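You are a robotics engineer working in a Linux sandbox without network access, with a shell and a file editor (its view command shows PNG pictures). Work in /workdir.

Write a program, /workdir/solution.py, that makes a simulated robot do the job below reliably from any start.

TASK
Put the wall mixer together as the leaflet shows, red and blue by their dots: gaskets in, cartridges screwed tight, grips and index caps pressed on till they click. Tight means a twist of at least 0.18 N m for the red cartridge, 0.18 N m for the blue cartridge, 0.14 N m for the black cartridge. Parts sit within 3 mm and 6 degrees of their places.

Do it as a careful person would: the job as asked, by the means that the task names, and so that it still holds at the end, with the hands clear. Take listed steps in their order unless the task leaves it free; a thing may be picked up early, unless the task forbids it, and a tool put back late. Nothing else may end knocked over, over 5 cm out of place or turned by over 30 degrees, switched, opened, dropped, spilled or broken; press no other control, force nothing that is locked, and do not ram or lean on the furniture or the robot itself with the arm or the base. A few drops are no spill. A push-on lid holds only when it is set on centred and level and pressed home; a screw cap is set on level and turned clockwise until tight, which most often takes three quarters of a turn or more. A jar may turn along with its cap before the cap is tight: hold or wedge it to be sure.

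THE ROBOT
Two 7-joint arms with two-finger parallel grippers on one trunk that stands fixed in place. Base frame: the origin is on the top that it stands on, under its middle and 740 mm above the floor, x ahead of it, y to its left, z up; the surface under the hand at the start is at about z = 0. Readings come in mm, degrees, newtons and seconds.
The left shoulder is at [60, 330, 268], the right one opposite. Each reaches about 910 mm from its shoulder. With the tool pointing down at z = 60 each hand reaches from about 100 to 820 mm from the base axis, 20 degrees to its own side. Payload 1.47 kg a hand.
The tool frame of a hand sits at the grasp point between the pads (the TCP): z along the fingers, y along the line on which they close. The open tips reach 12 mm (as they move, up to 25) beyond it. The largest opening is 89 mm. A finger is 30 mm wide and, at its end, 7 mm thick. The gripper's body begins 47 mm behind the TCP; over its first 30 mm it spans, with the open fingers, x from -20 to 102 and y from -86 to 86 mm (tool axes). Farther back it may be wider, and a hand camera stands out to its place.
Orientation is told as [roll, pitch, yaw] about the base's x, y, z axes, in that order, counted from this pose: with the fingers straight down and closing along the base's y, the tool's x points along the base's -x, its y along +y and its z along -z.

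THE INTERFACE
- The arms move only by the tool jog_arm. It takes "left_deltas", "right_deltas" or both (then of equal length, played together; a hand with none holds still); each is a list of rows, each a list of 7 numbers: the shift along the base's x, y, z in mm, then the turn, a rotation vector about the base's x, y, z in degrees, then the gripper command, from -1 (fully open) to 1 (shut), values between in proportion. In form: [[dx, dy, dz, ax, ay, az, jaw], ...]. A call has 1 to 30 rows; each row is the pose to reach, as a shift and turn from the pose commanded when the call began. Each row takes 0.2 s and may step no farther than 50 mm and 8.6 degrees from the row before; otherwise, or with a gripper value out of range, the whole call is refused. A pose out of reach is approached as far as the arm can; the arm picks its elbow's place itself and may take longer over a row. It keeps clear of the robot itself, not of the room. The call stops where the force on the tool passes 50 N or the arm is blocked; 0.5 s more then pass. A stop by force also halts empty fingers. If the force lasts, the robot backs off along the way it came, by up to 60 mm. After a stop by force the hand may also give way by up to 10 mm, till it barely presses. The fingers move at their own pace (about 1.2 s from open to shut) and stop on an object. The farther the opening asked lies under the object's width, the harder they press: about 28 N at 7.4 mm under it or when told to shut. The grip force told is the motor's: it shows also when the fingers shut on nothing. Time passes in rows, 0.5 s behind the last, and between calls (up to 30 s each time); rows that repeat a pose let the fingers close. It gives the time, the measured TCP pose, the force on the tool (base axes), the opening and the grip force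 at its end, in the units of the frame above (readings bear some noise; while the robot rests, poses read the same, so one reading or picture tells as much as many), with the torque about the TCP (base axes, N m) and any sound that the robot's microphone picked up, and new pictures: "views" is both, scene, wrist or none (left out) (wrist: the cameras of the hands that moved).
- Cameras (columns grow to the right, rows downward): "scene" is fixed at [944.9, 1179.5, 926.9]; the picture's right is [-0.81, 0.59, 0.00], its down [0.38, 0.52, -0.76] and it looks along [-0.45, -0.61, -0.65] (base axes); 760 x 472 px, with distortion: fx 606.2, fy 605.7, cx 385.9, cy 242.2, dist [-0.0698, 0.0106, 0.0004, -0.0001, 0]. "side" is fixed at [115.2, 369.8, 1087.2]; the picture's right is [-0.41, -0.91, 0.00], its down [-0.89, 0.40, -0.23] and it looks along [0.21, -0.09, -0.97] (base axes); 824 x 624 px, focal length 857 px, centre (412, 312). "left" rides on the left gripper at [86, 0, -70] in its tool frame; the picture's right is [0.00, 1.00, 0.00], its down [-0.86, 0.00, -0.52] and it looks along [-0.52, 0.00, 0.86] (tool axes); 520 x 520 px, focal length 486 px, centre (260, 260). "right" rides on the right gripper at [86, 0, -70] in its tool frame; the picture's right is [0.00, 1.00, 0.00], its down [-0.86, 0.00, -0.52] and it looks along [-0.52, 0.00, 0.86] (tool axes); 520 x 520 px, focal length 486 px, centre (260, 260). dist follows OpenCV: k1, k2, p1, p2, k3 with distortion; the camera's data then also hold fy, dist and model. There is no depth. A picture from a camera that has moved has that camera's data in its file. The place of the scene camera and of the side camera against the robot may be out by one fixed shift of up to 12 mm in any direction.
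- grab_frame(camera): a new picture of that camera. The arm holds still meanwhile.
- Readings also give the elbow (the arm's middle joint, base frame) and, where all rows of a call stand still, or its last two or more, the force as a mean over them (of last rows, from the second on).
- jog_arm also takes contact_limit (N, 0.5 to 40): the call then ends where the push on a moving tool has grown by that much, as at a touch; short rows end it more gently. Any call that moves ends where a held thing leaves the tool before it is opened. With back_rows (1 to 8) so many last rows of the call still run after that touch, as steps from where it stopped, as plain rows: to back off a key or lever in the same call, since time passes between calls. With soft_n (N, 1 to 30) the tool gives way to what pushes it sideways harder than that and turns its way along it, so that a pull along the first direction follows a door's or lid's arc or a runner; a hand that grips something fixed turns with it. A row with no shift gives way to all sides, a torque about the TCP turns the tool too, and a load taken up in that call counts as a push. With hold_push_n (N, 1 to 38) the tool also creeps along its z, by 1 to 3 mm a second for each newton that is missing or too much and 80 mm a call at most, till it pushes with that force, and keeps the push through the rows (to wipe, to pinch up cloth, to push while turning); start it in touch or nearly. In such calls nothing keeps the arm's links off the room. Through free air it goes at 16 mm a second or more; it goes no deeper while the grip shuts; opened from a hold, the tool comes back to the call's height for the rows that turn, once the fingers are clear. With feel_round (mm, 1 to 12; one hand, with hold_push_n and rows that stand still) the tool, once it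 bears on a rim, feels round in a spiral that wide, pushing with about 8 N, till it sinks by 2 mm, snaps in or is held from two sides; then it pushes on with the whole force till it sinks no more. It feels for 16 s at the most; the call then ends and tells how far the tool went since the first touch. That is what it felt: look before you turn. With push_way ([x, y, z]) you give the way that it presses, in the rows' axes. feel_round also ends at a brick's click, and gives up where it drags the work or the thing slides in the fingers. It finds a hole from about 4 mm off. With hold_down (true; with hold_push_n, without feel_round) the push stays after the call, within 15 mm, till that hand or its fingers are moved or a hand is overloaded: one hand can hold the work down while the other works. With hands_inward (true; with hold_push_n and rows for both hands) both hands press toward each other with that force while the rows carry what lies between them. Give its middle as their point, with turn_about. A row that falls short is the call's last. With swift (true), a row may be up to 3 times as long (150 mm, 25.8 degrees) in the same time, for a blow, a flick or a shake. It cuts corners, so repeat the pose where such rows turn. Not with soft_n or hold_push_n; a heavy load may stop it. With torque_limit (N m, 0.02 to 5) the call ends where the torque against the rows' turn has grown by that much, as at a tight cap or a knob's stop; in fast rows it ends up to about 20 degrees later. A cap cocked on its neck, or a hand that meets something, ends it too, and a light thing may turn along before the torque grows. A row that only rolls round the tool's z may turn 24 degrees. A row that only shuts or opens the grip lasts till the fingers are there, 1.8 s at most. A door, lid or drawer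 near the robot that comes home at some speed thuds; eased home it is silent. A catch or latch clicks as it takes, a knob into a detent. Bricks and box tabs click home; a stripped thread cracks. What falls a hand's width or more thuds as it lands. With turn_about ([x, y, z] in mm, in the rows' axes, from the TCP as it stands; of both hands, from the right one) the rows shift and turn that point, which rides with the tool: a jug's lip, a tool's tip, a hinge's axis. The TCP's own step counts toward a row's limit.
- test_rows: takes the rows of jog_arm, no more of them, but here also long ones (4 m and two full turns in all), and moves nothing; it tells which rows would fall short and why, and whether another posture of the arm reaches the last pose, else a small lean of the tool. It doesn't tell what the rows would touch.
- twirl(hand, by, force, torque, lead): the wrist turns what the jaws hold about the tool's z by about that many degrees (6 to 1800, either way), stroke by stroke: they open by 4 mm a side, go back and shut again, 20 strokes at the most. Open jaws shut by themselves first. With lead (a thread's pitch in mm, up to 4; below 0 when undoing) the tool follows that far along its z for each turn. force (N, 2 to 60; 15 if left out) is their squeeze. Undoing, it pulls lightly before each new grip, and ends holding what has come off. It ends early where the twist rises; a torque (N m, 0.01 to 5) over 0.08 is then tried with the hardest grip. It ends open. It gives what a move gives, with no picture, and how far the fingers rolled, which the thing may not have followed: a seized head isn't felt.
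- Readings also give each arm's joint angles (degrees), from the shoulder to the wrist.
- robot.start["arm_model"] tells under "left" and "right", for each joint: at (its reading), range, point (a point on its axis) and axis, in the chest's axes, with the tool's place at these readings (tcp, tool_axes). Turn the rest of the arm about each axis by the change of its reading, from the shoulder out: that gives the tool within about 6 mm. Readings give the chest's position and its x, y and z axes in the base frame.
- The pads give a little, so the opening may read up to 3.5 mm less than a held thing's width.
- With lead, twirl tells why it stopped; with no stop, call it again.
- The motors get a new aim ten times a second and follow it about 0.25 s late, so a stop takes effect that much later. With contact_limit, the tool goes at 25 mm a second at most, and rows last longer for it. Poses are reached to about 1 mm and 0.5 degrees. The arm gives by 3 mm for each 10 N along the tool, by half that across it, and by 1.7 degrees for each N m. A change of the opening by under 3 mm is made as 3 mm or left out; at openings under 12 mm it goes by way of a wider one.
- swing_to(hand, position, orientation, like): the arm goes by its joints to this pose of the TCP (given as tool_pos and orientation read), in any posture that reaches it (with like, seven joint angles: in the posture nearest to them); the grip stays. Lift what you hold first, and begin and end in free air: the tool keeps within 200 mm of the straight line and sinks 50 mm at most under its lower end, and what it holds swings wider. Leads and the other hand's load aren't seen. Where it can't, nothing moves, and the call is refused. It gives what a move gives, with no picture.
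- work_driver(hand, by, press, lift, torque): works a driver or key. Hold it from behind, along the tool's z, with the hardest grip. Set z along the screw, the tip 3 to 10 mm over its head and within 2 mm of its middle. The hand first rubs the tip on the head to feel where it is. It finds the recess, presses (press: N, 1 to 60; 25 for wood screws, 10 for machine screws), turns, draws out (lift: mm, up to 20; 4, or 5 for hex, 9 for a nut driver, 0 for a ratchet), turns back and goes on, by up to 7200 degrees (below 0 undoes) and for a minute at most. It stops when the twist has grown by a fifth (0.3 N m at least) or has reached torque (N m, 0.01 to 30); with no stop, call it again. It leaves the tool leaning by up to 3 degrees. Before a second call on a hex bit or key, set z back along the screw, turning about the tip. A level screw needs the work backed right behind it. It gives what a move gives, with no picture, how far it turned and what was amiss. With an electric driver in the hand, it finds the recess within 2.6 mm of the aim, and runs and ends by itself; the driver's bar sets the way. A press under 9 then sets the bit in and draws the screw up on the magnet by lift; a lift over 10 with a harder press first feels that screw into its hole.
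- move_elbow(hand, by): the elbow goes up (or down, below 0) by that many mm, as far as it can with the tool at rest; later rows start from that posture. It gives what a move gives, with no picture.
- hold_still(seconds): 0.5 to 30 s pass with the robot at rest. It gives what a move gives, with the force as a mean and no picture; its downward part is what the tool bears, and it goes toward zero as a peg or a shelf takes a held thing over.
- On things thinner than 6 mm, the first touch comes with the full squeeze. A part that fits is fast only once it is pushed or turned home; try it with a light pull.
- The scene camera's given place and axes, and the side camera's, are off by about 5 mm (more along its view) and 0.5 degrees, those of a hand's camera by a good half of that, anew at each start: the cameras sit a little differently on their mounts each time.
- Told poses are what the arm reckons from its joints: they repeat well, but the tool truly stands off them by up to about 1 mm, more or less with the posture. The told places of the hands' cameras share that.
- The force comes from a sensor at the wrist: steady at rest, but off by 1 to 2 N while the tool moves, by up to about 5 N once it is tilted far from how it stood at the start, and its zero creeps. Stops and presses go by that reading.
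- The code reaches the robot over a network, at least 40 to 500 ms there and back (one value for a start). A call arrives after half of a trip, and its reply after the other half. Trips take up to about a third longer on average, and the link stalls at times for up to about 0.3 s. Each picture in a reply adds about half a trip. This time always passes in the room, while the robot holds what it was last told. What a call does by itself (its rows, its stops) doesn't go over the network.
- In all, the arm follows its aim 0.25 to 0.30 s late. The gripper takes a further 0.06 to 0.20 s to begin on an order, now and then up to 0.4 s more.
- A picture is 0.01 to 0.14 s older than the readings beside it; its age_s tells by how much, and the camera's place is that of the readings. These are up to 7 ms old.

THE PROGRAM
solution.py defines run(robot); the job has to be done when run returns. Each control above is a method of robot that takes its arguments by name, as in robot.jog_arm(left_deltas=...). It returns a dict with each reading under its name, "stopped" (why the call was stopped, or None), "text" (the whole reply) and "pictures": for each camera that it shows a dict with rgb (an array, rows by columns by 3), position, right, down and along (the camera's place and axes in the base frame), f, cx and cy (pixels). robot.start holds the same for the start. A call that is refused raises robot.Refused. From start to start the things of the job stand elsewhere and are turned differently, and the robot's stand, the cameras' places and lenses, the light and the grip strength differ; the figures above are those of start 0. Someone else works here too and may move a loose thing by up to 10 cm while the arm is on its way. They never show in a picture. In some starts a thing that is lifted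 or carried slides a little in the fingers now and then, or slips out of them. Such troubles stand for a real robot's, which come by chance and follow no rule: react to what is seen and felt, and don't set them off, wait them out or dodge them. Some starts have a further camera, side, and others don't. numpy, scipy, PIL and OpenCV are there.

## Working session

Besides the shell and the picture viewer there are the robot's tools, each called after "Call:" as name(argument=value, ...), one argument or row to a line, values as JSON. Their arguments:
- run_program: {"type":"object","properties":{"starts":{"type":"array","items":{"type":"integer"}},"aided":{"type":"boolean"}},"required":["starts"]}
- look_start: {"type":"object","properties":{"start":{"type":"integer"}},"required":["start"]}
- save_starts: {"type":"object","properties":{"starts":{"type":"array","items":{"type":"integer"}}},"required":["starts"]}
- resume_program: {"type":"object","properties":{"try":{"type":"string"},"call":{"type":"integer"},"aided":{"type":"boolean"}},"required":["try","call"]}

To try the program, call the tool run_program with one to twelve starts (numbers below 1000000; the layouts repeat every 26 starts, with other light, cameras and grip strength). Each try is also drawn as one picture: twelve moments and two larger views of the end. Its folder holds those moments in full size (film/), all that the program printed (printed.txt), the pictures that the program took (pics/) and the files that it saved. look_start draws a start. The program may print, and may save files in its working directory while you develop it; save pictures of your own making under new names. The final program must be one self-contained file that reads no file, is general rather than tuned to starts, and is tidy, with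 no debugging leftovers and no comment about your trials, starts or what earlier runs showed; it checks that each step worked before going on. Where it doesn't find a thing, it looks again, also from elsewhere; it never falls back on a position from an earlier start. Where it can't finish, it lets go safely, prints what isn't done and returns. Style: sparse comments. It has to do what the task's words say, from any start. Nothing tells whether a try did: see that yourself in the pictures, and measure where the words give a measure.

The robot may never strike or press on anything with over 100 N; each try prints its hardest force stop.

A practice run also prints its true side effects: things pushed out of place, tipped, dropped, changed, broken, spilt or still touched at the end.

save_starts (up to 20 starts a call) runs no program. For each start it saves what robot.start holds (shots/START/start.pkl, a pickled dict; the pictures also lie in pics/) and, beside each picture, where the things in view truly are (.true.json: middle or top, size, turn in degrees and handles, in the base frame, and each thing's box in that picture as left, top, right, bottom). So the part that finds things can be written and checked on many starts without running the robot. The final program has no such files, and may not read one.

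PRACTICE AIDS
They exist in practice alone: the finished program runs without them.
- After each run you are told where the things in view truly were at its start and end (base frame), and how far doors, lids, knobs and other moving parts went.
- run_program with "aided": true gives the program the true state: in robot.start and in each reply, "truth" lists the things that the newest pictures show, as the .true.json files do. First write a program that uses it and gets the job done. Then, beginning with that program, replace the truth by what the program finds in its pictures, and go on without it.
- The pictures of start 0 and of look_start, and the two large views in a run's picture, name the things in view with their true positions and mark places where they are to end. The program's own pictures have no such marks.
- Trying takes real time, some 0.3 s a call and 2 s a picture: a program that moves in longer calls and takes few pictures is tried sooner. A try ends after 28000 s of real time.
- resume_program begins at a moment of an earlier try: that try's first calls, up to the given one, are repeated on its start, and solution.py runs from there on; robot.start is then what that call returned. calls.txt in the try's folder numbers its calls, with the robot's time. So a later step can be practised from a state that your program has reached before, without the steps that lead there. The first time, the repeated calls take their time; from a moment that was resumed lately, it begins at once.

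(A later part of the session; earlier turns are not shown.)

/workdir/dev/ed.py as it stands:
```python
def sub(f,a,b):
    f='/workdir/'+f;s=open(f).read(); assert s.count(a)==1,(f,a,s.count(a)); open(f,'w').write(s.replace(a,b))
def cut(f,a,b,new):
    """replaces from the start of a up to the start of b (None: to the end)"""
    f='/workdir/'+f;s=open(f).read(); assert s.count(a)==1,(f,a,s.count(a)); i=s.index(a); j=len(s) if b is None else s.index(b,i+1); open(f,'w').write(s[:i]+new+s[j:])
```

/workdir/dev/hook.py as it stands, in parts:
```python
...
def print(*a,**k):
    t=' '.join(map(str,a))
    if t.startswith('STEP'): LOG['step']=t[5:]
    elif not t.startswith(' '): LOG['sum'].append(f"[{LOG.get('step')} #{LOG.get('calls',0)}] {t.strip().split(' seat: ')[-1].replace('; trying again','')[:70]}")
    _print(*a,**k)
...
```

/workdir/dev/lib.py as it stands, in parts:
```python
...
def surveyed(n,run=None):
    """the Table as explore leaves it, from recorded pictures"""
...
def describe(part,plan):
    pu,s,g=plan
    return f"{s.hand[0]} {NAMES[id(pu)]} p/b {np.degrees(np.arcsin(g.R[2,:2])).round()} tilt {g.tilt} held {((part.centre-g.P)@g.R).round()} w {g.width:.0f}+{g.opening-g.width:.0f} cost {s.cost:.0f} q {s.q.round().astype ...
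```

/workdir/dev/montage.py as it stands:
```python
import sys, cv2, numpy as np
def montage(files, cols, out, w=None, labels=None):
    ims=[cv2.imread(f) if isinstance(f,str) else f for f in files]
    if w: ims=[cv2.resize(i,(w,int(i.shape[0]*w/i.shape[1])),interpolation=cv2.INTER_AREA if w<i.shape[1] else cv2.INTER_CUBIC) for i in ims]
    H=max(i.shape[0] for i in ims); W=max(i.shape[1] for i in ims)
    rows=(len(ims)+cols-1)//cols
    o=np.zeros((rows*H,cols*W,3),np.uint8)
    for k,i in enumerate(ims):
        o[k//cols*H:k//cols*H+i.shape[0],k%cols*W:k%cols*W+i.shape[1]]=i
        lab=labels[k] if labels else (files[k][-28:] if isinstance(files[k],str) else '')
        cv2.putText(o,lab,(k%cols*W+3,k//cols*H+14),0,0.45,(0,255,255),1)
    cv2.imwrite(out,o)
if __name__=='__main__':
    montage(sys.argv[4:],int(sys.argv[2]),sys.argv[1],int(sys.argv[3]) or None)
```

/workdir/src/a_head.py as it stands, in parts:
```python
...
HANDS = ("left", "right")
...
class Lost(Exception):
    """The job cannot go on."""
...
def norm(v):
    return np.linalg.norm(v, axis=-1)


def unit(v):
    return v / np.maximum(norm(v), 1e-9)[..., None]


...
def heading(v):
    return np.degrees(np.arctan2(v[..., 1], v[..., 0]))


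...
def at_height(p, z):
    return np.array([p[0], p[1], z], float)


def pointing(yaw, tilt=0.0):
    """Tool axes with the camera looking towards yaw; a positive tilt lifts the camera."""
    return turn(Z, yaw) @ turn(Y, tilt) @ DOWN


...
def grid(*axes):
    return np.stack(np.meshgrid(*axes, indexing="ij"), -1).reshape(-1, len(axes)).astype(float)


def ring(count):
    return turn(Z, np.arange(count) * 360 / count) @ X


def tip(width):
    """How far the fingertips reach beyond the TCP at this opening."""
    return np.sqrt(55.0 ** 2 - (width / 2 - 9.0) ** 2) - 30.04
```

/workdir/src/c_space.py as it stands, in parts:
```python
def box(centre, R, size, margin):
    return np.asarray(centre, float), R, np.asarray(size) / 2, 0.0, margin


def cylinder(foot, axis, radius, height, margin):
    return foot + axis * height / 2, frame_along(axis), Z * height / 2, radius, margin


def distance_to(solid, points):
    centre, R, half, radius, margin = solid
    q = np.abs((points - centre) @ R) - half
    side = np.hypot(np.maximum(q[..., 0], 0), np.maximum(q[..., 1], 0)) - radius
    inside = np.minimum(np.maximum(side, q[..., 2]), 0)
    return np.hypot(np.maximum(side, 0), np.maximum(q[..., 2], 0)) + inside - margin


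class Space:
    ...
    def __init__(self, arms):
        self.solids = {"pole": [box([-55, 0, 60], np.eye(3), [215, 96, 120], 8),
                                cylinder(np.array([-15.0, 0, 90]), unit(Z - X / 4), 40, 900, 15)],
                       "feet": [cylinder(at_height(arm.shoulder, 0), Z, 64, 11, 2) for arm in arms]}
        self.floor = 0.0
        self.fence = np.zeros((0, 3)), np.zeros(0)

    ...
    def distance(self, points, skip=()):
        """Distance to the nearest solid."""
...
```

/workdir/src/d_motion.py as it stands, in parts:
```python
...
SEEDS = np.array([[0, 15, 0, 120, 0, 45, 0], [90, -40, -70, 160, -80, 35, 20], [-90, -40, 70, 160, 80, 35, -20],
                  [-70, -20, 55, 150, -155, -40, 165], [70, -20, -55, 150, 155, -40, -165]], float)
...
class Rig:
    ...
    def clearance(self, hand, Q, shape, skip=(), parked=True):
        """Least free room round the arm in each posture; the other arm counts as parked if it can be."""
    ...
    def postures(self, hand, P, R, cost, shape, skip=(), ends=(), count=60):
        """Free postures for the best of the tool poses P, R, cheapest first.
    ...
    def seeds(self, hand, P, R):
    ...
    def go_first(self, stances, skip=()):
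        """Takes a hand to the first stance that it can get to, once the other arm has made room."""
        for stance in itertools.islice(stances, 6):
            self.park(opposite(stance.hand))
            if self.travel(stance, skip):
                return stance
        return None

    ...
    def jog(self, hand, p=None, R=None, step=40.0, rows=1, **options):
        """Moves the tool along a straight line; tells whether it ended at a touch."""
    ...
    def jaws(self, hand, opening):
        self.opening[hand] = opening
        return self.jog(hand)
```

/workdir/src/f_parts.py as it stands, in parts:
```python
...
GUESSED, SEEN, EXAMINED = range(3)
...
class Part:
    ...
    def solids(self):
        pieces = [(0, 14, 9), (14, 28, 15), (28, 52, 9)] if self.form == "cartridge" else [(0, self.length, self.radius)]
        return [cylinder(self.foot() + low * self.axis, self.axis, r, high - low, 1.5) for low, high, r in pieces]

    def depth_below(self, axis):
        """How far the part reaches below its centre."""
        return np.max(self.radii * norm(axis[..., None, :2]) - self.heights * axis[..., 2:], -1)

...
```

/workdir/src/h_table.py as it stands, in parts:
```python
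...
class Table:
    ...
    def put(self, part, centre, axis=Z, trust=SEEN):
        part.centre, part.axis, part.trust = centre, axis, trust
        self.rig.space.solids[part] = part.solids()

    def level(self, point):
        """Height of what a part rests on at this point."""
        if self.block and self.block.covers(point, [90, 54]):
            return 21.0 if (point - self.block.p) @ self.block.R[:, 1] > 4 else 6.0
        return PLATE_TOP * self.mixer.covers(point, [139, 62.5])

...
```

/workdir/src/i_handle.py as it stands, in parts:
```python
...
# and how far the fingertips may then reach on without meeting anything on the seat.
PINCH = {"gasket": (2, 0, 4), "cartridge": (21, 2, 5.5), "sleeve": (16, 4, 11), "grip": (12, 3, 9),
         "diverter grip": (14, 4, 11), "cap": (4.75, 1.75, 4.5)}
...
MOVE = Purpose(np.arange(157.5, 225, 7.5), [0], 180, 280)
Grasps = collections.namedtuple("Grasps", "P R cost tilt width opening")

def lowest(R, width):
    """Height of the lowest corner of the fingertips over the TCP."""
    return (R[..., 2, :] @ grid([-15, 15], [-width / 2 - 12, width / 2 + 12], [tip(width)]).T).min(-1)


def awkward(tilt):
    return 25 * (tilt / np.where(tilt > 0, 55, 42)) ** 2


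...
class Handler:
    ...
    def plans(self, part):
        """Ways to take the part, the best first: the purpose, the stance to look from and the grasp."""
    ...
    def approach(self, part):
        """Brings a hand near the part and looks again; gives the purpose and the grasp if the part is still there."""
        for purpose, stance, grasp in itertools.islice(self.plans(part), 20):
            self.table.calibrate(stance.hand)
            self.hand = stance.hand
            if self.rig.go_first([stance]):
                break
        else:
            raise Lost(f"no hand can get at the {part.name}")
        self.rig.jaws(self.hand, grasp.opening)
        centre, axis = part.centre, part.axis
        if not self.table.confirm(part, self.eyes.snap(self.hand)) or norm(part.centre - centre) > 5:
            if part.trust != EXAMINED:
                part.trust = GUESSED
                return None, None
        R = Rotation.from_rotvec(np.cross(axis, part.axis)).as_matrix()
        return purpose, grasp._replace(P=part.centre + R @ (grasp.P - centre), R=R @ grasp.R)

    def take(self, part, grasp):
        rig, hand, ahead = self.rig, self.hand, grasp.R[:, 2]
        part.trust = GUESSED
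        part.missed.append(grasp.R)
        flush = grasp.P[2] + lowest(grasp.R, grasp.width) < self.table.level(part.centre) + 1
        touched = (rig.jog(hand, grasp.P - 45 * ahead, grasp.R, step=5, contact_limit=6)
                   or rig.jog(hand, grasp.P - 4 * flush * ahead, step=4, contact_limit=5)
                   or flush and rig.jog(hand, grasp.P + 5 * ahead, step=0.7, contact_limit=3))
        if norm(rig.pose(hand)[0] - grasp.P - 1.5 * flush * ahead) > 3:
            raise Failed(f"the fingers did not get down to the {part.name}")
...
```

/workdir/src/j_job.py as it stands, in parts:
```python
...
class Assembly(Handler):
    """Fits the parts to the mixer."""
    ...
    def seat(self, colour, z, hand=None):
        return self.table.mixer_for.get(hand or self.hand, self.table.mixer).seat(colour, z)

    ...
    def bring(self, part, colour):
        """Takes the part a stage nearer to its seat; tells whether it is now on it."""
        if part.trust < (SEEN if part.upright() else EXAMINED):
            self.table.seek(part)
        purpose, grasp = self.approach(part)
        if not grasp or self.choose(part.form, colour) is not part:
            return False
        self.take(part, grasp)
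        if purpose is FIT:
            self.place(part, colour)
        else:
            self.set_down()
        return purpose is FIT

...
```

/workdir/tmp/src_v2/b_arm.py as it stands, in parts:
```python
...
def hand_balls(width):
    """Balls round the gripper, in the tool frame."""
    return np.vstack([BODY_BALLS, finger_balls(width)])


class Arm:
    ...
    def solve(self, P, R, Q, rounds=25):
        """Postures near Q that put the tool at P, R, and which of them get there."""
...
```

```bash
cd /workdir && PYTHONPATH=dev python3 - <<'E'
from ed import *
sub('src/c_space.py','''                       "feet": [cylinder(at_height(arm.shoulder, 0), Z, 64, 11, 2) for arm in arms]}''','''                       "feet": [cylinder(at_height(arm.shoulder, 0), Z, 64, 11, 2) for arm in arms],
                       "guards": [box(at_height(arm.shoulder + 13 * X, 64), np.eye(3), np.zeros(3), 75) for arm in arms]}''')
E
cat > dev/t_one.py <<'E'
from lib import *
n=int(sys.argv[1]);xy=np.array(eval(sys.argv[2]))
T=surveyed(n);A=Assembly(T)
p=min((p for p in T.parts if p.centre is not None),key=lambda p:norm(p.centre[:2]-xy));print(p.name,p.centre,(p.centre-T.mixer.p)@T.mixer.R,T.mixer.yaw)
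for plan in itertools.islice(A.plans(p),int(sys.argv[3]) if len(sys.argv)>3 else 12): print(describe(p,plan),'yaw',heading(plan[2].R[:,1]).round()-90)
E
./py dev/t_one.py 1 156,-327; ./py dev/t_one.py 4 34,223 4;  ./py dev/t_one.py 8 158,274 4; ./py dev/t_one.py 14 127,239 4;./py dev/t_one.py 9 24,-82 4
```

```text
sleeve [ 157.3  -327.51   15.5 ] [ -23.02 -135.61   15.5 ] -89.77354649682458
sleeve [ 34.   223.13  15.5 ] [ 218.   -175.19   15.5 ] -135.01003415410474
l stand p/b [38.  0.] tilt 37.5 held [-3.  0. 16.] w 41+14 cost 83 q [ 146  -53  -77  159  -31   81 -129] yaw -60.0
l stand p/b [30.  0.] tilt 30.0 held [-2. -0. 17.] w 41+14 cost 84 q [159   9 -17 148 169 -52 -14] yaw -165.0
l stand p/b [38.  0.] tilt 37.5 held [-3. -0. 16.] w 41+14 cost 84 q [  56   19    8  141 -169  -57   10] yaw -45.0
l stand p/b [38.  0.] tilt 37.5 held [-3.  0. 16.] w 41+14 cost 85 q [  87  -16  -11  161    8   71 -168] yaw -60.0
grip [158.41 274.22  15.  ] [ 194.69 -173.42   15.  ] -134.93707959183337
l stand p/b [-15.   0.] tilt -15.0 held [ 0.  0. 16.] w 45+14 cost 83 q [  86  -17  -62  155  169  -48 -144] yaw -180.0
l stand p/b [-22.   0.] tilt -22.5 held [-0.  0. 16.] w 45+14 cost 92 q [ -94  -14  100  149 -161  -53  169] yaw -180.0
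l stand p/b [-22.   0.] tilt -22.5 held [-0.  0. 16.] w 45+14 cost 92 q [ 118  -18  -97  148  169  -51 -148] yaw -180.0
l stand p/b [-22.   0.] tilt -22.5 held [-0.  0. 16.] w 45+14 cost 92 q [ -72  -15  103  147 -169  -52  156] yaw -225.0
black diverter grip [126.64 238.94  14.  ] [ 241.33 -171.18   14.  ] -134.91606091704617
l stand p/b [-15.   0.] tilt -15.0 held [ 1.  0. 17.] w 34+14 cost 82 q [ 112  -16  -61  155  169  -48 -148] yaw -210.0
l stand p/b [-15.   0.] tilt -15.0 held [ 1. -0. 21.] w 34+14 cost 83 q [109 -12 -27 157 165 -48 169] yaw 75.0
l stand p/b [-15.   0.] tilt -15.0 held [ 1. -0. 21.] w 34+14 cost 83 q [ 104  -19  -59  155  169  -48 -138] yaw -195.0
l stand p/b [-15.   0.] tilt -15.0 held [ 1. -0. 17.] w 34+14 cost 84 q [ 134  -16  -62  155  161  -50 -166] yaw -255.0
red cap [ 23.54 -81.83   5.25] [-267.83 -267.81    5.25] -90.1335575909501
r stand p/b [60.  0.] tilt 60.0 held [-12.  -0.  23.] w 21+10 cost 148 q [-136   43  -28  157  144  -36   -7] yaw -120.0
r stand p/b [60.  0.] tilt 60.0 held [-12.  -0.  23.] w 21+10 cost 160 q [-113   63  -61  154 -169  -30  -67] yaw -120.0
r stand p/b [53.  0.] tilt 52.5 held [-12.  -0.  23.] w 21+6 cost 166 q [ -15   35   39  151 -148  -39   23] yaw -30.0
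r stand p/b [60.  0.] tilt 60.0 held [-12.  -0.  23.] w 21+6 cost 172 q [169  38   8 149 126 -60   9] yaw -135.0
```

```bash
cd /workdir && cat > dev/t_why.py <<'E'
from lib import *
n=int(sys.argv[1]);xy=np.array(eval(sys.argv[2]))
T=surveyed(n);A=Assembly(T);rig=T.rig
p=min((p for p in T.parts if p.centre is not None),key=lambda p:norm(p.centre[:2]-xy))
spin,lean=grid(np.arange(0,360,15),np.arange(-45,76,7.5)).T
R=pointing(spin,lean);res=[]
shape=hand_balls(2*p.radius+6)
for i in range(len(R)):
    best=None
    for shift in (-11,-6,0,6,11):
        for depth in (3,7,11):
            P=p.centre+4.5*Z-R[i]@[shift,0,tip(2*p.radius)-depth]
            c=np.vstack([shape[:,:3]@R[i].T+P-b*R[i][:,2] for b in (0,20,45,70)]);r=np.tile(shape[:,3],4)
            g={(k if isinstance(k,str) else k.name):min((distance_to(s,c)-r).min() for s in v) for k,v in rig.space.solids.items() if k is not p}
            g['floor']=(c[:,2]-r).min()
            m=min(g.values())
            if best is None or m>best[0]: best=(m,shift,depth,P,sorted((round(v,1),k) for k,v in g.items())[:2])
    if best[0]>-5:
        out=[]
        for h in HANDS:
            arm=rig.arms[h];k=len(SEEDS)+1;PP=np.tile(best[3],(k,1));RR=np.tile(R[i],(k,1,1))
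            Q,ok=arm.solve(PP,RR,rig.seeds(h,PP,RR),60)
            out.append(rig.clearance(h,Q[ok],shape,list(rig.space.solids)).max().round() if ok.any() else None)
        print(spin[i],lean[i],best[1:3],best[4],out)
E
./py dev/t_why.py 1 156,-327; dev/show 028_start1 'STEP sleeve blue 0' 'STEP sleeve blue 2' | head -30
```

```text
60.0 30.0 (11, 7) [(np.float64(-4.7), 'guards'), (np.float64(2.7), 'floor')] [np.float64(3.0), np.float64(-5.0)]
60.0 37.5 (11, 3) [(np.float64(-3.5), 'guards'), (np.float64(3.7), 'floor')] [np.float64(4.0), np.float64(-2.0)]
60.0 45.0 (11, 3) [(np.float64(-2.2), 'guards'), (np.float64(1.4), 'floor')] [np.float64(1.0), np.float64(-2.0)]
60.0 52.5 (11, 3) [(np.float64(-2.0), 'guards'), (np.float64(-0.7), 'floor')] [np.float64(-1.0), np.float64(-1.0)]
60.0 60.0 (11, 3) [(np.float64(-2.5), 'floor'), (np.float64(-1.9), 'guards')] [np.float64(-2.0), np.float64(-2.0)]
165.0 -7.5 (0, 7) [(np.float64(-4.2), 'mixer'), (np.float64(-4.0), 'guards')] [np.float64(-22.0), np.float64(-23.0)]
165.0 0.0 (-11, 3) [(np.float64(-4.5), 'guards'), (np.float64(-1.5), 'mixer')] [np.float64(-38.0), np.float64(-27.0)]
180.0 -7.5 (6, 3) [(np.float64(-2.7), 'guards'), (np.float64(-2.0), 'mixer')] [np.float64(-26.0), np.float64(-29.0)]
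240.0 -37.5 (-11, 3) [(np.float64(-3.5), 'guards'), (np.float64(3.7), 'floor')] [np.float64(4.0), np.float64(-2.0)]
240.0 -30.0 (-11, 7) [(np.float64(-4.7), 'guards'), (np.float64(2.7), 'floor')] [np.float64(3.0), np.float64(-2.0)]
STEP sleeve blue 0
#327 958 swing r [248.0,-398.1,459.6] [0,0,160] q [-19,-45,0,114,0,111,0]  dq 1 F [-0.4,-0.1,0.0] w 28.5 0.1  
#328 962 swing l [281.2,-207.7,115.7] [0,-15,-100] q [61,21,5,113,12,34,136]  dq 1 F [-0.9,-0.2,-0.7] w 88.9 0.1  
#330 966 swing l [301.7,-134.6,701.9] [14,54,131] q [55,-10,4,75,7,60,3]  dq 6 F [-1.2,0.2,-0.8] w 88.9 0.1  
#331 969 swing l [253.6,-247.2,124.3] [0,0,-20] q [70,32,2,90,-1,58,-128]  dq 2 F [-0.7,-0.2,-0.6] w 88.9 0.1  
#333 971 swing l [302.3,-325.0,239.4] [0,31,40] q [58,44,4,58,29,74,-86]  dq 4 F [-1.0,-0.2,-0.7] w 88.9 0.0  
#335 973 swing l [292.4,-410.8,183.1] [0,31,60] q [66,57,1,47,27,60,-64]  dq 1 F [-0.6,-0.1,-1.2] w 88.9 0.0  
#337 975 swing l [266.2,-406.1,182.1] [0,31,100] q [72,42,3,77,3,31,-9]  dq 1 F [-0.9,0.4,-1.0] w 88.9 0.1  
#339 978 swing l [239.8,-159.3,379.2] [1,-1,159] q [71,10,-2,80,2,90,48]  dq 2 F [-0.6,0.0,-1.0] w 88.9 0.2  
#340 980 swing l [336.8,-297.2,226.8] [0,0,-140] q [67,54,-1,37,1,90,106]  dq 1 F [-0.9,-0.4,-0.6] w 88.9 0.1  
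#342 984 swing l [389.6,-77.8,703.8] [37,45,169] q [44,-10,3,75,11,60,20]  dq 4 F [-1.5,0.3,-1.0] w 88.9 0.1  
#343 987 swing l [182.9,-282.8,92.9] [0,30,60] q [46,32,31,111,17,21,-64]  dq 2 F [-1.0,-0.4,-0.9] w 88.9 0.1  
#344 988 j l [182.7,-282.4,93.5] [0,30,60] F [-1.0,-0.3,-0.9] w 50.7 0.1  
put confirm sleeve [ 156.1 -328.2   15.5] [0. 0. 1.] moved 2.3 true chrome sleeve off [-0.1  1.2  0.5] tilt 0
PLAN left stand pitch,bank [30.  0.] tilt 30.0 held [ 8.8 -0.  24.7] spare 10 cost 165 red 0 cpu 3.8
#346 990 j l [177.1,-291.3,70.5] [0,30,60] F [-0.8,0.0,-0.6] w 50.7 0.1 c6 
#347 992 j l [176.7,-292.8,68.5] [0,30,60] F [-1.2,-0.2,-0.9] w 50.7 0.1 c5 ["left hand out of reach,approached as far as the arm can: row 2 (row 2: the arm would meet the robot's body; short by 4.0 mm and 0.0 degrees)"]
sleeve,blue seat: the fingers did not get down to the sleeve; trying again
STEP sleeve blue 1
#348 994 j l [185.8,-275.3,102.5] [0,30,60] F [-1.1,-0.3,-0.6] w 50.7 0.0 c15 
```

```bash
cd /workdir && PYTHONPATH=dev python3 - <<'E'
from ed import *
f='src/i_handle.py'
sub(f,'''        else:
            raise Lost(f"no hand can get at the {part.name}")
''','''        else:
            if part.trust == EXAMINED and not self.nudge(part):
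                raise Lost(f"no hand can get at the {part.name}")
            part.trust = GUESSED
            return None, None
''')
sub(f,'''    def take(self, part, grasp):
''','''    def nudges(self, part, way):
        """Stances from which the shut fingers can come down behind the part and push it this way."""
        side, skew, lean = grid([1, -1], np.arange(-30, 31, 15), np.arange(0, min(2 * part.length, 61), 15)).T
        R = pointing(heading(-side[:, None] * way) + skew, side * lean)
        P = part.centre - unit(way) * (np.hypot(part.heights, part.radii).max() + 16) - R[:, :, 2] * tip(0)
        P[:, 2] = self.table.level(part.centre) + 2 - lowest(R, 0)
        back = P - 60 * R[:, :, 2]
        for hand in self.table.hands:
            yield from self.rig.postures(hand, back, R, awkward(side * lean) + np.abs(skew), hand_balls(0), [part], [P, P + way])

    def nudge(self, part):
        """Pushes a hemmed-in part to where it is easier to take; tells whether there was a way to."""
        rig, table, centre, options = self.rig, self.table, part.centre, []
        for way in ring(18):
            stance = next(self.nudges(part, way * (NUDGE + 12)), None)
            if stance and rig.space.distance(centre + way * [[NUDGE / 2], [NUDGE]], [part, "guards"]).min() > part.depth_below(part.axis) - 4:
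                table.put(part, centre + way * NUDGE, part.axis)
                options += [(stance.cost + after.cost, stance, way) for _, after, _ in itertools.islice(self.plans(part), 1)]
                table.put(part, centre, part.axis, EXAMINED)
        for _, stance, way in sorted(options, key=lambda option: option[0]):
            hand = self.hand = stance.hand
            rig.jaws(hand, 0)
            if rig.go_first([stance]):
                table.put(part, centre + way * NUDGE, part.axis, GUESSED)
                part.missed.clear()
                p = stance.p - 60 * -stance.R[:, 2]
                if not rig.jog(hand, p, step=4, contact_limit=5):
                    rig.jog(hand, p + way * (NUDGE + 12), step=3, contact_limit=6)
                    rig.jog(hand, p, step=10)
                rig.jog(hand, stance.p, step=10)
                return True
        return False

    def take(self, part, grasp):
''')
sub(f,"p = stance.p - 60 * -stance.R[:, 2]","p = stance.p + 60 * stance.R[:, 2]")
sub(f,'''Grasps = collections''','''NUDGE = 35
Grasps = collections''')
E
cat > dev/t_nudge.py <<'E'
from lib import *
n=int(sys.argv[1]);xy=np.array(eval(sys.argv[2]))
T=surveyed(n);A=Assembly(T);rig=T.rig
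part=min((p for p in T.parts if p.centre is not None),key=lambda p:norm(p.centre[:2]-xy));centre=part.centre
for p in T.parts:
    if p.form=='cartridge': T.put(p,T.mixer.seat(p.colour,112));p.fitted=p.colour
for NUDGE in (20,28,35):
  for way in ring(18):
    stance = next(A.nudges(part, way * (NUDGE + 12)), None)
    if stance:
        d=rig.space.distance(centre + way * [[NUDGE / 2], [NUDGE]], [part, "guards"]).min()
        T.put(part, centre + way * NUDGE, part.axis);t=time.time()
        pl=next(A.plans(part),None)
        print(NUDGE,heading(way).round(),stance.hand,'%.0f'%stance.cost,heading(stance.R[:,1]).round()-90,np.degrees(np.arcsin(stance.R[2,0])).round(),'room %.0f'%d,pl and describe(part,pl),'%.1f'%(time.time()-t))
        T.put(part, centre, part.axis)
E
./py dev/t_nudge.py 1 156,-327
```

```text
20 80.0 right 79 -70.0 60.0 room 34 r stand p/b [38.  0.] tilt 37.5 held [ 3.  0. 20.] w 41+8 cost 103 q [ 105  -43  -74  156  -36   87 -156] 1.1
20 100.0 right 38 -80.0 45.0 room 31 r stand p/b [-38.   0.] tilt -37.5 held [-3.  0. 20.] w 41+10 cost 111 q [ 36 -15  -1 160  -7  72  -6] 1.1
20 120.0 right 64 -75.0 60.0 room 24 r stand p/b [-38.   0.] tilt -37.5 held [-8.  0. 24.] w 41+12 cost 153 q [ 36 -15  -1 160  -7  72  -6] 1.1
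20 140.0 right 80 -70.0 60.0 room 18 None 0.7
20 -140.0 right 55 55.0 45.0 room 17 None 0.7
20 -120.0 right 39 60.0 45.0 room 23 None 0.7
20 -100.0 right 43 80.0 45.0 room 30 None 0.7
20 -80.0 right 70 70.0 45.0 room 33 None 0.8
28 80.0 right 79 -70.0 60.0 room 35 r stand p/b [38.  0.] tilt 37.5 held [-3.  0. 16.] w 41+12 cost 83 q [ 105  -42  -74  157  -36   86 -155] 1.1
28 100.0 right 49 -80.0 60.0 room 30 r stand p/b [-30.   0.] tilt -30.0 held [-4. -0. 21.] w 41+12 cost 100 q [ 90 -47 -60 164 -35  84  24] 1.1
28 120.0 right 64 -75.0 60.0 room 22 r stand p/b [-30.   0.] tilt -30.0 held [-9.  0. 23.] w 41+14 cost 150 q [ 90 -48 -59 164 -35  84  24] 1.0
28 140.0 right 80 -70.0 60.0 room 13 None 0.7
28 -140.0 right 55 55.0 45.0 room 12 None 0.8
28 -120.0 right 39 60.0 45.0 room 20 None 0.7
28 -100.0 right 55 65.0 45.0 room 30 None 0.8
28 -80.0 right 71 70.0 45.0 room 35 r stand p/b [38.  0.] tilt 37.5 held [ 8. -0. 24.] w 41+8 cost 127 q [  11  -48  -74  162  -26   76 -130] 1.2
35 120.0 right 64 -75.0 60.0 room 21 r stand p/b [-30.   0.] tilt -30.0 held [-9.  0. 23.] w 41+14 cost 147 q [ 92 -48 -60 164 -35  84  26] 1.0
35 -140.0 right 56 55.0 45.0 room 8 None 0.7
35 -120.0 right 39 60.0 45.0 room 19 None 0.7
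35 -100.0 right 55 65.0 45.0 room 30 r stand p/b [45.  0.] tilt 45.0 held [ 3. -0. 24.] w 41+8 cost 147 q [  33  -36  -85  154  -20   78 -144] 1.0
35 -80.0 right 71 70.0 45.0 room 36 r stand p/b [38.  0.] tilt 37.5 held [ 3.  0. 20.] w 41+8 cost 107 q [  11  -48  -74  162  -26   76 -130] 1.1
```

```bash
cd /workdir && PYTHONPATH=dev python3 - <<'E'
from ed import *
f='src/i_handle.py'
sub(f,'NUDGE = 35','NUDGE = 28')
sub('src/j_job.py','''        purpose, grasp = self.approach(part)
''','''        if len(part.missed) > 3 and self.nudge(part):
            return False
        purpose, grasp = self.approach(part)
''')
E
./build dev/hook.py
```

```text
1847 solution.py
```

Call:
run_program(
  starts=[1,2,3,4,5,6],
  aided=true,
)

```text
start 1: the program ran to its end; ended at 1274 s after 459 calls; force stops 0; side effects: none; picture: runs/032_start1/film.png
truly, at the start (base frame, mm): fibre gasket middle [212.0, -53.0, 20.0], turned -90.0 degrees; chrome sleeve middle [156.0, -327.0, 16.0], turned 150.0 degrees; fibre gasket middle [212.0, -123.0, 20.0], turned -90.0 degrees; chrome sleeve middle [68.0, -541.0, 16.0], turned 136.0 degrees; chrome sleeve middle [157.0, -530.0, 16.0], turned -60.0 degrees; red cartridge middle [287.0, -194.0, 15.0], turned 93.0 degrees; red banded grip middle [368.0, -763.0, 15.0], turned 140.0 degrees; red index cap middle [131.0, -5.0, 5.0], turned -22.0 degrees; blue cartridge middle [447.0, -158.0, 13.0], turned 11.0 degrees; blue banded grip middle [370.0, -511.0, 15.0], turned 31.0 degrees; blue index cap middle [374.0, -20.0, 5.0], turned -100.0 degrees; black cartridge middle [353.0, -94.0, 13.0], turned -37.0 degrees; black diverter grip middle [249.0, -609.0, 14.0], turned 8.0 degrees; wall mixer leaflet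 middle [570.0, -426.0, 133.0], turned -84.0 degrees; cartridge block middle [238.0, -88.0, 11.0], turned -90.0 degrees; pipe elbow middle [640.0, 210.0, 24.0], turned 120.0 degrees
truly, at the end (base frame, mm): fibre gasket middle [300.0, -428.0, 98.0], turned -107.0 degrees; chrome sleeve middle [301.0, -428.0, 104.0], turned 69.0 degrees; fibre gasket middle [300.0, -272.0, 98.0], turned -108.0 degrees; chrome sleeve middle [301.0, -349.0, 104.0], turned 136.0 degrees; chrome sleeve middle [301.0, -272.0, 104.0], turned -16.0 degrees; red cartridge middle [300.0, -272.0, 112.0], turned -17.0 degrees; red banded grip middle [300.0, -272.0, 141.0], turned 154.0 degrees; red index cap middle [300.0, -272.0, 156.0], turned -46.0 degrees; blue cartridge middle [300.0, -428.0, 112.0], turned 42.0 degrees; blue banded grip middle [300.0, -428.0, 142.0], turned 61.0 degrees; blue index cap middle [300.0, -428.0, 156.0], turned 150.0 degrees; black cartridge middle [300.0, -350.0, 111.0], turned 46.0 degrees; black diverter grip middle [300.0, -350.0, 140.0], turned 68.0 degrees
                                                                                                                                                                                                                                                                                                                                                                                                                                                                                                                                                                                                                                                                                                                                                                                                                                                                                                                                                                                                                                                                                                                                                                                                                                                                                                                                                        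                                                                                                                                                                                                                                                                                                                                                                                                                                                                                                                                                                                                                                                                                                                                                                                                                                                                                                                                                                                                                                                                                         
SUMMARY t=1274 cpu=100 [sleeve red 0 #248] unconfirmed sleeve | [sleeve blue 0 #303] unconfirmed sleeve | [sleeve blue 1 #321] unconfirmed sleeve

start 2: the program ran to its end; ended at 1233 s after 535 calls; force stops 0; side effects: none; picture: runs/032_start2/film.png
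truly, at the start (base frame, mm): fibre gasket middle [660.0, -278.0, 20.0], turned 148.0 degrees; chrome sleeve middle [470.0, -167.0, 16.0], turned -6.0 degrees; fibre gasket middle [601.0, -241.0, 20.0], turned 148.0 degrees; chrome sleeve middle [405.0, 16.0, 16.0], turned -140.0 degrees; chrome sleeve middle [58.0, -176.0, 16.0], turned 146.0 degrees; red cartridge middle [544.0, -383.0, 15.0], turned -42.0 degrees; red banded grip middle [218.0, -82.0, 15.0], turned 124.0 degrees; red index cap middle [710.0, -479.0, 5.0], turned -38.0 degrees; blue cartridge middle [642.0, -523.0, 13.0], turned 177.0 degrees; blue banded grip middle [189.0, -277.0, 15.0], turned -25.0 degrees; blue index cap middle [667.0, -621.0, 5.0], turned 109.0 degrees; black cartridge middle [591.0, -428.0, 13.0], turned -10.0 degrees; black diverter grip middle [325.0, -86.0, 14.0], turned 172.0 degrees; wall mixer leaflet middle [317.0, -561.0, 133.0], turned 151.0 degrees; cartridge block middle [617.0, -281.0, 11.0], turned 148.0 degrees
truly, at the end (base frame, mm): fibre gasket middle [334.0, -263.0, 98.0], turned -144.0 degrees; chrome sleeve middle [470.0, -167.0, 16.0], turned -6.0 degrees; fibre gasket middle [445.0, -373.0, 98.0], turned 133.0 degrees; chrome sleeve middle [405.0, 16.0, 16.0], turned -140.0 degrees; chrome sleeve middle [58.0, -176.0, 16.0], turned 146.0 degrees; red cartridge middle [444.0, -373.0, 112.0], turned -64.0 degrees; red banded grip middle [218.0, -82.0, 15.0], turned 124.0 degrees; red index cap middle [710.0, -479.0, 5.0], turned -38.0 degrees; blue cartridge middle [642.0, -523.0, 13.0], turned 177.0 degrees; blue banded grip middle [189.0, -277.0, 15.0], turned -25.0 degrees; blue index cap middle [667.0, -621.0, 5.0], turned 109.0 degrees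; black cartridge middle [540.0, -459.0, 13.0], turned 150.0 degrees; black diverter grip middle [325.0, -86.0, 14.0], turned 172.0 degrees
                                                                                                                                                                                                                                                                                                                                                                                                                                                                                                                                                                                                                                                                                                                                                                                                                                                                                                                                                                                                                                                                                                                                                                                                                                                                                                                                                                                                                                                                                                                                                                                                                                                                                                                                                                                                                                                                                                                                                                                                                                                                                                                                                                                                                                                                                                                                                    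                                                             
SUMMARY t=1233 cpu=156 [gasket blue 0 #71] the part slipped out of the fingers | [cartridge black 19 #534] Stopped: too many tries have failed. Not done: cartridge on the black

start 3: the program ran to its end; ended at 1089 s after 367 calls; force stops 1, the hardest at 52 N; side effects: none; picture: runs/032_start3/film.png
truly, at the start (base frame, mm): fibre gasket middle [161.0, -99.0, 20.0], turned -122.0 degrees; chrome sleeve middle [111.0, -449.0, 16.0], turned 90.0 degrees; fibre gasket middle [123.0, -158.0, 20.0], turned -122.0 degrees; chrome sleeve middle [82.0, -520.0, 16.0], turned -151.0 degrees; chrome sleeve middle [186.0, -437.0, 16.0], turned -68.0 degrees; red cartridge middle [338.0, -187.0, 13.0], turned -129.0 degrees; red banded grip middle [269.0, -742.0, 15.0], turned 104.0 degrees; red index cap middle [314.0, 30.0, 5.0], turned -88.0 degrees; blue cartridge middle [353.0, -78.0, 13.0], turned 54.0 degrees; blue banded grip middle [340.0, -555.0, 15.0], turned -45.0 degrees; blue index cap middle [352.0, -20.0, 5.0], turned 123.0 degrees; black cartridge middle [189.0, -158.0, 32.0], turned -88.0 degrees; black diverter grip middle [194.0, -636.0, 14.0], turned 95.0 degrees; cartridge block middle [164.0, -143.0, 11.0], turned -122.0 degrees
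truly, at the end (base frame, mm): fibre gasket middle [300.0, -427.0, 98.0], turned -140.0 degrees; chrome sleeve middle [300.0, -350.0, 104.0], turned 90.0 degrees; fibre gasket middle [300.0, -272.0, 98.0], turned -141.0 degrees; chrome sleeve middle [300.0, -428.0, 104.0], turned -106.0 degrees; chrome sleeve middle [300.0, -272.0, 104.0], turned -38.0 degrees; red cartridge middle [300.0, -272.0, 112.0], turned -32.0 degrees; red banded grip middle [300.0, -272.0, 142.0], turned 164.0 degrees; red index cap middle [300.0, -272.0, 156.0], turned -179.0 degrees; blue cartridge middle [300.0, -428.0, 112.0], turned 102.0 degrees; blue banded grip middle [300.0, -428.0, 142.0], turned -16.0 degrees; blue index cap middle [300.0, -428.0, 156.0], turned 19.0 degrees; black cartridge middle [300.0, -350.0, 111.0], turned -130.0 degrees; black diverter grip middle [300.0, -350.0, 140.0], turned 124.0 degrees
                                                                                                                                                                                                                                                                                                                                                                                                                                                                                                                                                                                                                                                                                                                                                                                                                                                                                                                                                                                                                                                                                                                                                                                                                                                                                                                                                                                                                                                                                                                                        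                                                                                                                                                                                                                                                                                                                                                                                                                                                                                                                                                                                                                                                                                                                                                                                                                                                                                                                                                                                                                                    
SUMMARY t=1089 cpu=50

start 4: the program ran to its end; ended at 727 s after 278 calls; force stops 0; side effects: none; picture: runs/032_start4/film.png
truly, at the start (base frame, mm): fibre gasket middle [312.0, 550.0, 20.0], turned -130.0 degrees; chrome sleeve middle [143.0, 145.0, 16.0], turned -170.0 degrees; fibre gasket middle [268.0, 496.0, 20.0], turned -130.0 degrees; chrome sleeve middle [280.0, 79.0, 16.0], turned 15.0 degrees; chrome sleeve middle [35.0, 223.0, 16.0], turned -52.0 degrees; red cartridge middle [446.0, 404.0, 13.0], turned 114.0 degrees; red banded grip middle [148.0, -108.0, 15.0], turned 86.0 degrees; red index cap middle [415.0, 659.0, 5.0], turned 147.0 degrees; blue cartridge middle [553.0, 524.0, 13.0], turned -56.0 degrees; blue banded grip middle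 [76.0, 53.0, 15.0], turned -133.0 degrees; blue index cap middle [722.0, 475.0, 5.0], turned -144.0 degrees; black cartridge middle [332.0, 488.0, 32.0], turned -96.0 degrees; black diverter grip middle [300.0, -50.0, 14.0], turned 119.0 degrees; wall mixer leaflet middle [589.0, 124.0, 133.0], turned -144.0 degrees; cartridge block middle [310.0, 506.0, 11.0], turned -130.0 degrees
truly, at the end (base frame, mm): fibre gasket middle [373.0, 303.0, 98.0], turned -143.0 degrees; chrome sleeve middle [143.0, 145.0, 16.0], turned -170.0 degrees; fibre gasket middle [263.0, 192.0, 98.0], turned -145.0 degrees; chrome sleeve middle [280.0, 79.0, 16.0], turned 15.0 degrees; chrome sleeve middle [35.0, 223.0, 16.0], turned -52.0 degrees; red cartridge middle [373.0, 303.0, 112.0], turned -107.0 degrees; red banded grip middle [148.0, -108.0, 15.0], turned 86.0 degrees; red index cap middle [415.0, 659.0, 5.0], turned 147.0 degrees; blue cartridge middle [553.0, 524.0, 13.0], turned -56.0 degrees; blue banded grip middle [76.0, 53.0, 15.0], turned -133.0 degrees; blue index cap middle [722.0, 475.0, 5.0], turned -144.0 degrees; black cartridge middle [288.0, 460.0, 32.0], turned -92.0 degrees; black diverter grip middle [300.0, -50.0, 14.0], turned 119.0 degrees
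                                                                                                                                                                                                                                                                                                                                                                                                                                                                                                                                                                                                                                                                                                                                                                                                                                                                                                                                                                                                                                                                                                                                                                                                                                                                                                                                                                                                                                                                                                                                                                                                                                                                                                                                                                                                                                                      
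SUMMARY t=727 cpu=171 [cartridge black 0 #140] the fingers missed the black cartridge | [cartridge black 2 #154] the fingers missed the black cartridge | [cartridge black 4 #168] the fingers missed the black cartridge | [cartridge black 6 #182] the fingers missed the black cartridge | [cartridge black 9 #208] the fingers missed the black cartridge | [cartridge black 11 #222] the fingers missed the black cartridge | [cartridge black 13 #236] the fingers missed the black cartridge | [cartridge black 15 #250] the fingers missed the black cartridge | [cartridge black 18 #276] the fingers missed the black cartridge | [cartridge black 19 #277] Stopped: too many tries have failed. Not done: cartridge on the black

start 5: the program ran to its end; ended at 1404 s after 473 calls; force stops 0; side effects: none; picture: runs/032_start5/film.png
truly, at the start (base frame, mm): fibre gasket middle [501.0, 575.0, 20.0], turned -126.0 degrees; chrome sleeve middle [268.0, 286.0, 16.0], turned -141.0 degrees; fibre gasket middle [461.0, 518.0, 20.0], turned -126.0 degrees; chrome sleeve middle [205.0, 20.0, 16.0], turned -133.0 degrees; chrome sleeve middle [204.0, 319.0, 16.0], turned 29.0 degrees; red cartridge middle [458.0, 399.0, 13.0], turned -66.0 degrees; red banded grip middle [200.0, -86.0, 15.0], turned -84.0 degrees; red index cap middle [638.0, 461.0, 5.0], turned 37.0 degrees; blue cartridge middle [600.0, 534.0, 14.0], turned 37.0 degrees; blue banded grip middle [307.0, 86.0, 15.0], turned -178.0 degrees; blue index cap middle [767.0, 457.0, 5.0], turned 157.0 degrees; black cartridge middle [598.0, 358.0, 13.0], turned -170.0 degrees; black diverter grip middle [109.0, 45.0, 14.0], turned 150.0 degrees; wall mixer leaflet middle [570.0, 30.0, 133.0], turned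 -126.0 degrees; cartridge block middle [502.0, 532.0, 11.0], turned -126.0 degrees
truly, at the end (base frame, mm): fibre gasket middle [334.0, 192.0, 98.0], turned 129.0 degrees; chrome sleeve middle [334.0, 193.0, 104.0], turned -155.0 degrees; fibre gasket middle [444.0, 303.0, 98.0], turned -171.0 degrees; chrome sleeve middle [389.0, 247.0, 104.0], turned -117.0 degrees; chrome sleeve middle [444.0, 302.0, 104.0], turned 30.0 degrees; red cartridge middle [444.0, 303.0, 112.0], turned 29.0 degrees; red banded grip middle [444.0, 303.0, 142.0], turned -45.0 degrees; red index cap middle [444.0, 303.0, 156.0], turned -24.0 degrees; blue cartridge middle [334.0, 192.0, 112.0], turned -65.0 degrees; blue banded grip middle [334.0, 192.0, 142.0], turned -178.0 degrees; blue index cap middle [334.0, 192.0, 156.0], turned 3.0 degrees; black cartridge middle [389.0, 247.0, 111.0], turned -117.0 degrees; black diverter grip middle [389.0, 247.0, 140.0], turned -151.0 degrees
                                                                                                                                                                                                                                                                                                                                                                                                                                                                                                                                                                                                                                                                                                                                                                                                                                                                                                                                                                                                                                                                                                                                                                                                                                                                                                                                                                                                                                                                  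                                                                                                                                                                                                                                                                                                                                                                                                                                                                                                                                                                                                                                                                                                                        
SUMMARY t=1404 cpu=81 [cartridge red 2 #124] the part slipped out of the fingers | [diverter grip black 0 #378] the black diverter grip does not go onto its seat | [diverter grip black 1 #381] something stands on the spot that seemed free | [diverter grip black 2 #384] something stands on the spot that seemed free | [diverter grip black 3 #387] something stands on the spot that seemed free

start 6: the program ran to its end; ended at 1109 s after 418 calls; force stops 0; side effects: none; picture: runs/032_start6/film.png
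truly, at the start (base frame, mm): fibre gasket middle [173.0, -103.0, 20.0], turned -123.0 degrees; chrome sleeve middle [111.0, -462.0, 16.0], turned 18.0 degrees; fibre gasket middle [135.0, -162.0, 20.0], turned -123.0 degrees; chrome sleeve middle [389.0, -689.0, 16.0], turned 138.0 degrees; chrome sleeve middle [160.0, -601.0, 16.0], turned 71.0 degrees; red cartridge middle [378.0, -203.0, 13.0], turned -104.0 degrees; red banded grip middle [250.0, -747.0, 15.0], turned -145.0 degrees; red index cap middle [311.0, 2.0, 5.0], turned -146.0 degrees; blue cartridge middle [441.0, 0.0, 13.0], turned 149.0 degrees; blue banded grip middle [318.0, -573.0, 15.0], turned -16.0 degrees; blue index cap middle [181.0, 46.0, 5.0], turned -117.0 degrees; black cartridge middle [334.0, -98.0, 13.0], turned -72.0 degrees; black diverter grip middle [197.0, -497.0, 14.0], turned -19.0 degrees; cartridge block middle [176.0, -147.0, 11.0], turned -123.0 degrees
truly, at the end (base frame, mm): fibre gasket middle [300.0, -428.0, 98.0], turned -138.0 degrees; chrome sleeve middle [300.0, -428.0, 104.0], turned 2.0 degrees; fibre gasket middle [300.0, -271.0, 98.0], turned -139.0 degrees; chrome sleeve middle [301.0, -272.0, 104.0], turned -117.0 degrees; chrome sleeve middle [301.0, -350.0, 104.0], turned 114.0 degrees; red cartridge middle [300.0, -272.0, 112.0], turned 117.0 degrees; red banded grip middle [300.0, -272.0, 142.0], turned -70.0 degrees; red index cap middle [300.0, -272.0, 156.0], turned -145.0 degrees; blue cartridge middle [300.0, -428.0, 112.0], turned -108.0 degrees; blue banded grip middle [300.0, -428.0, 142.0], turned -16.0 degrees; blue index cap middle [300.0, -428.0, 156.0], turned -176.0 degrees; black cartridge middle [300.0, -350.0, 111.0], turned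 45.0 degrees; black diverter grip middle [300.0, -350.0, 140.0], turned -34.0 degrees
                                                                                                                                                                                                                                                                                                                                                                                                                                                                                                                                                                                                                                                                                                                                                                                                                                                                                                                                                                                                                                                                                                                                                                                                                                                                                                                                                                                                                                                                                                                                                                                                                                                                                                                                                                                                                                                                                                                                                                                                                                                                                                                                                                                                                                                                                                                                                                                                         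                                                                                                                
SUMMARY t=1109 cpu=72 [sleeve black 0 #254] the fingers missed the sleeve
```

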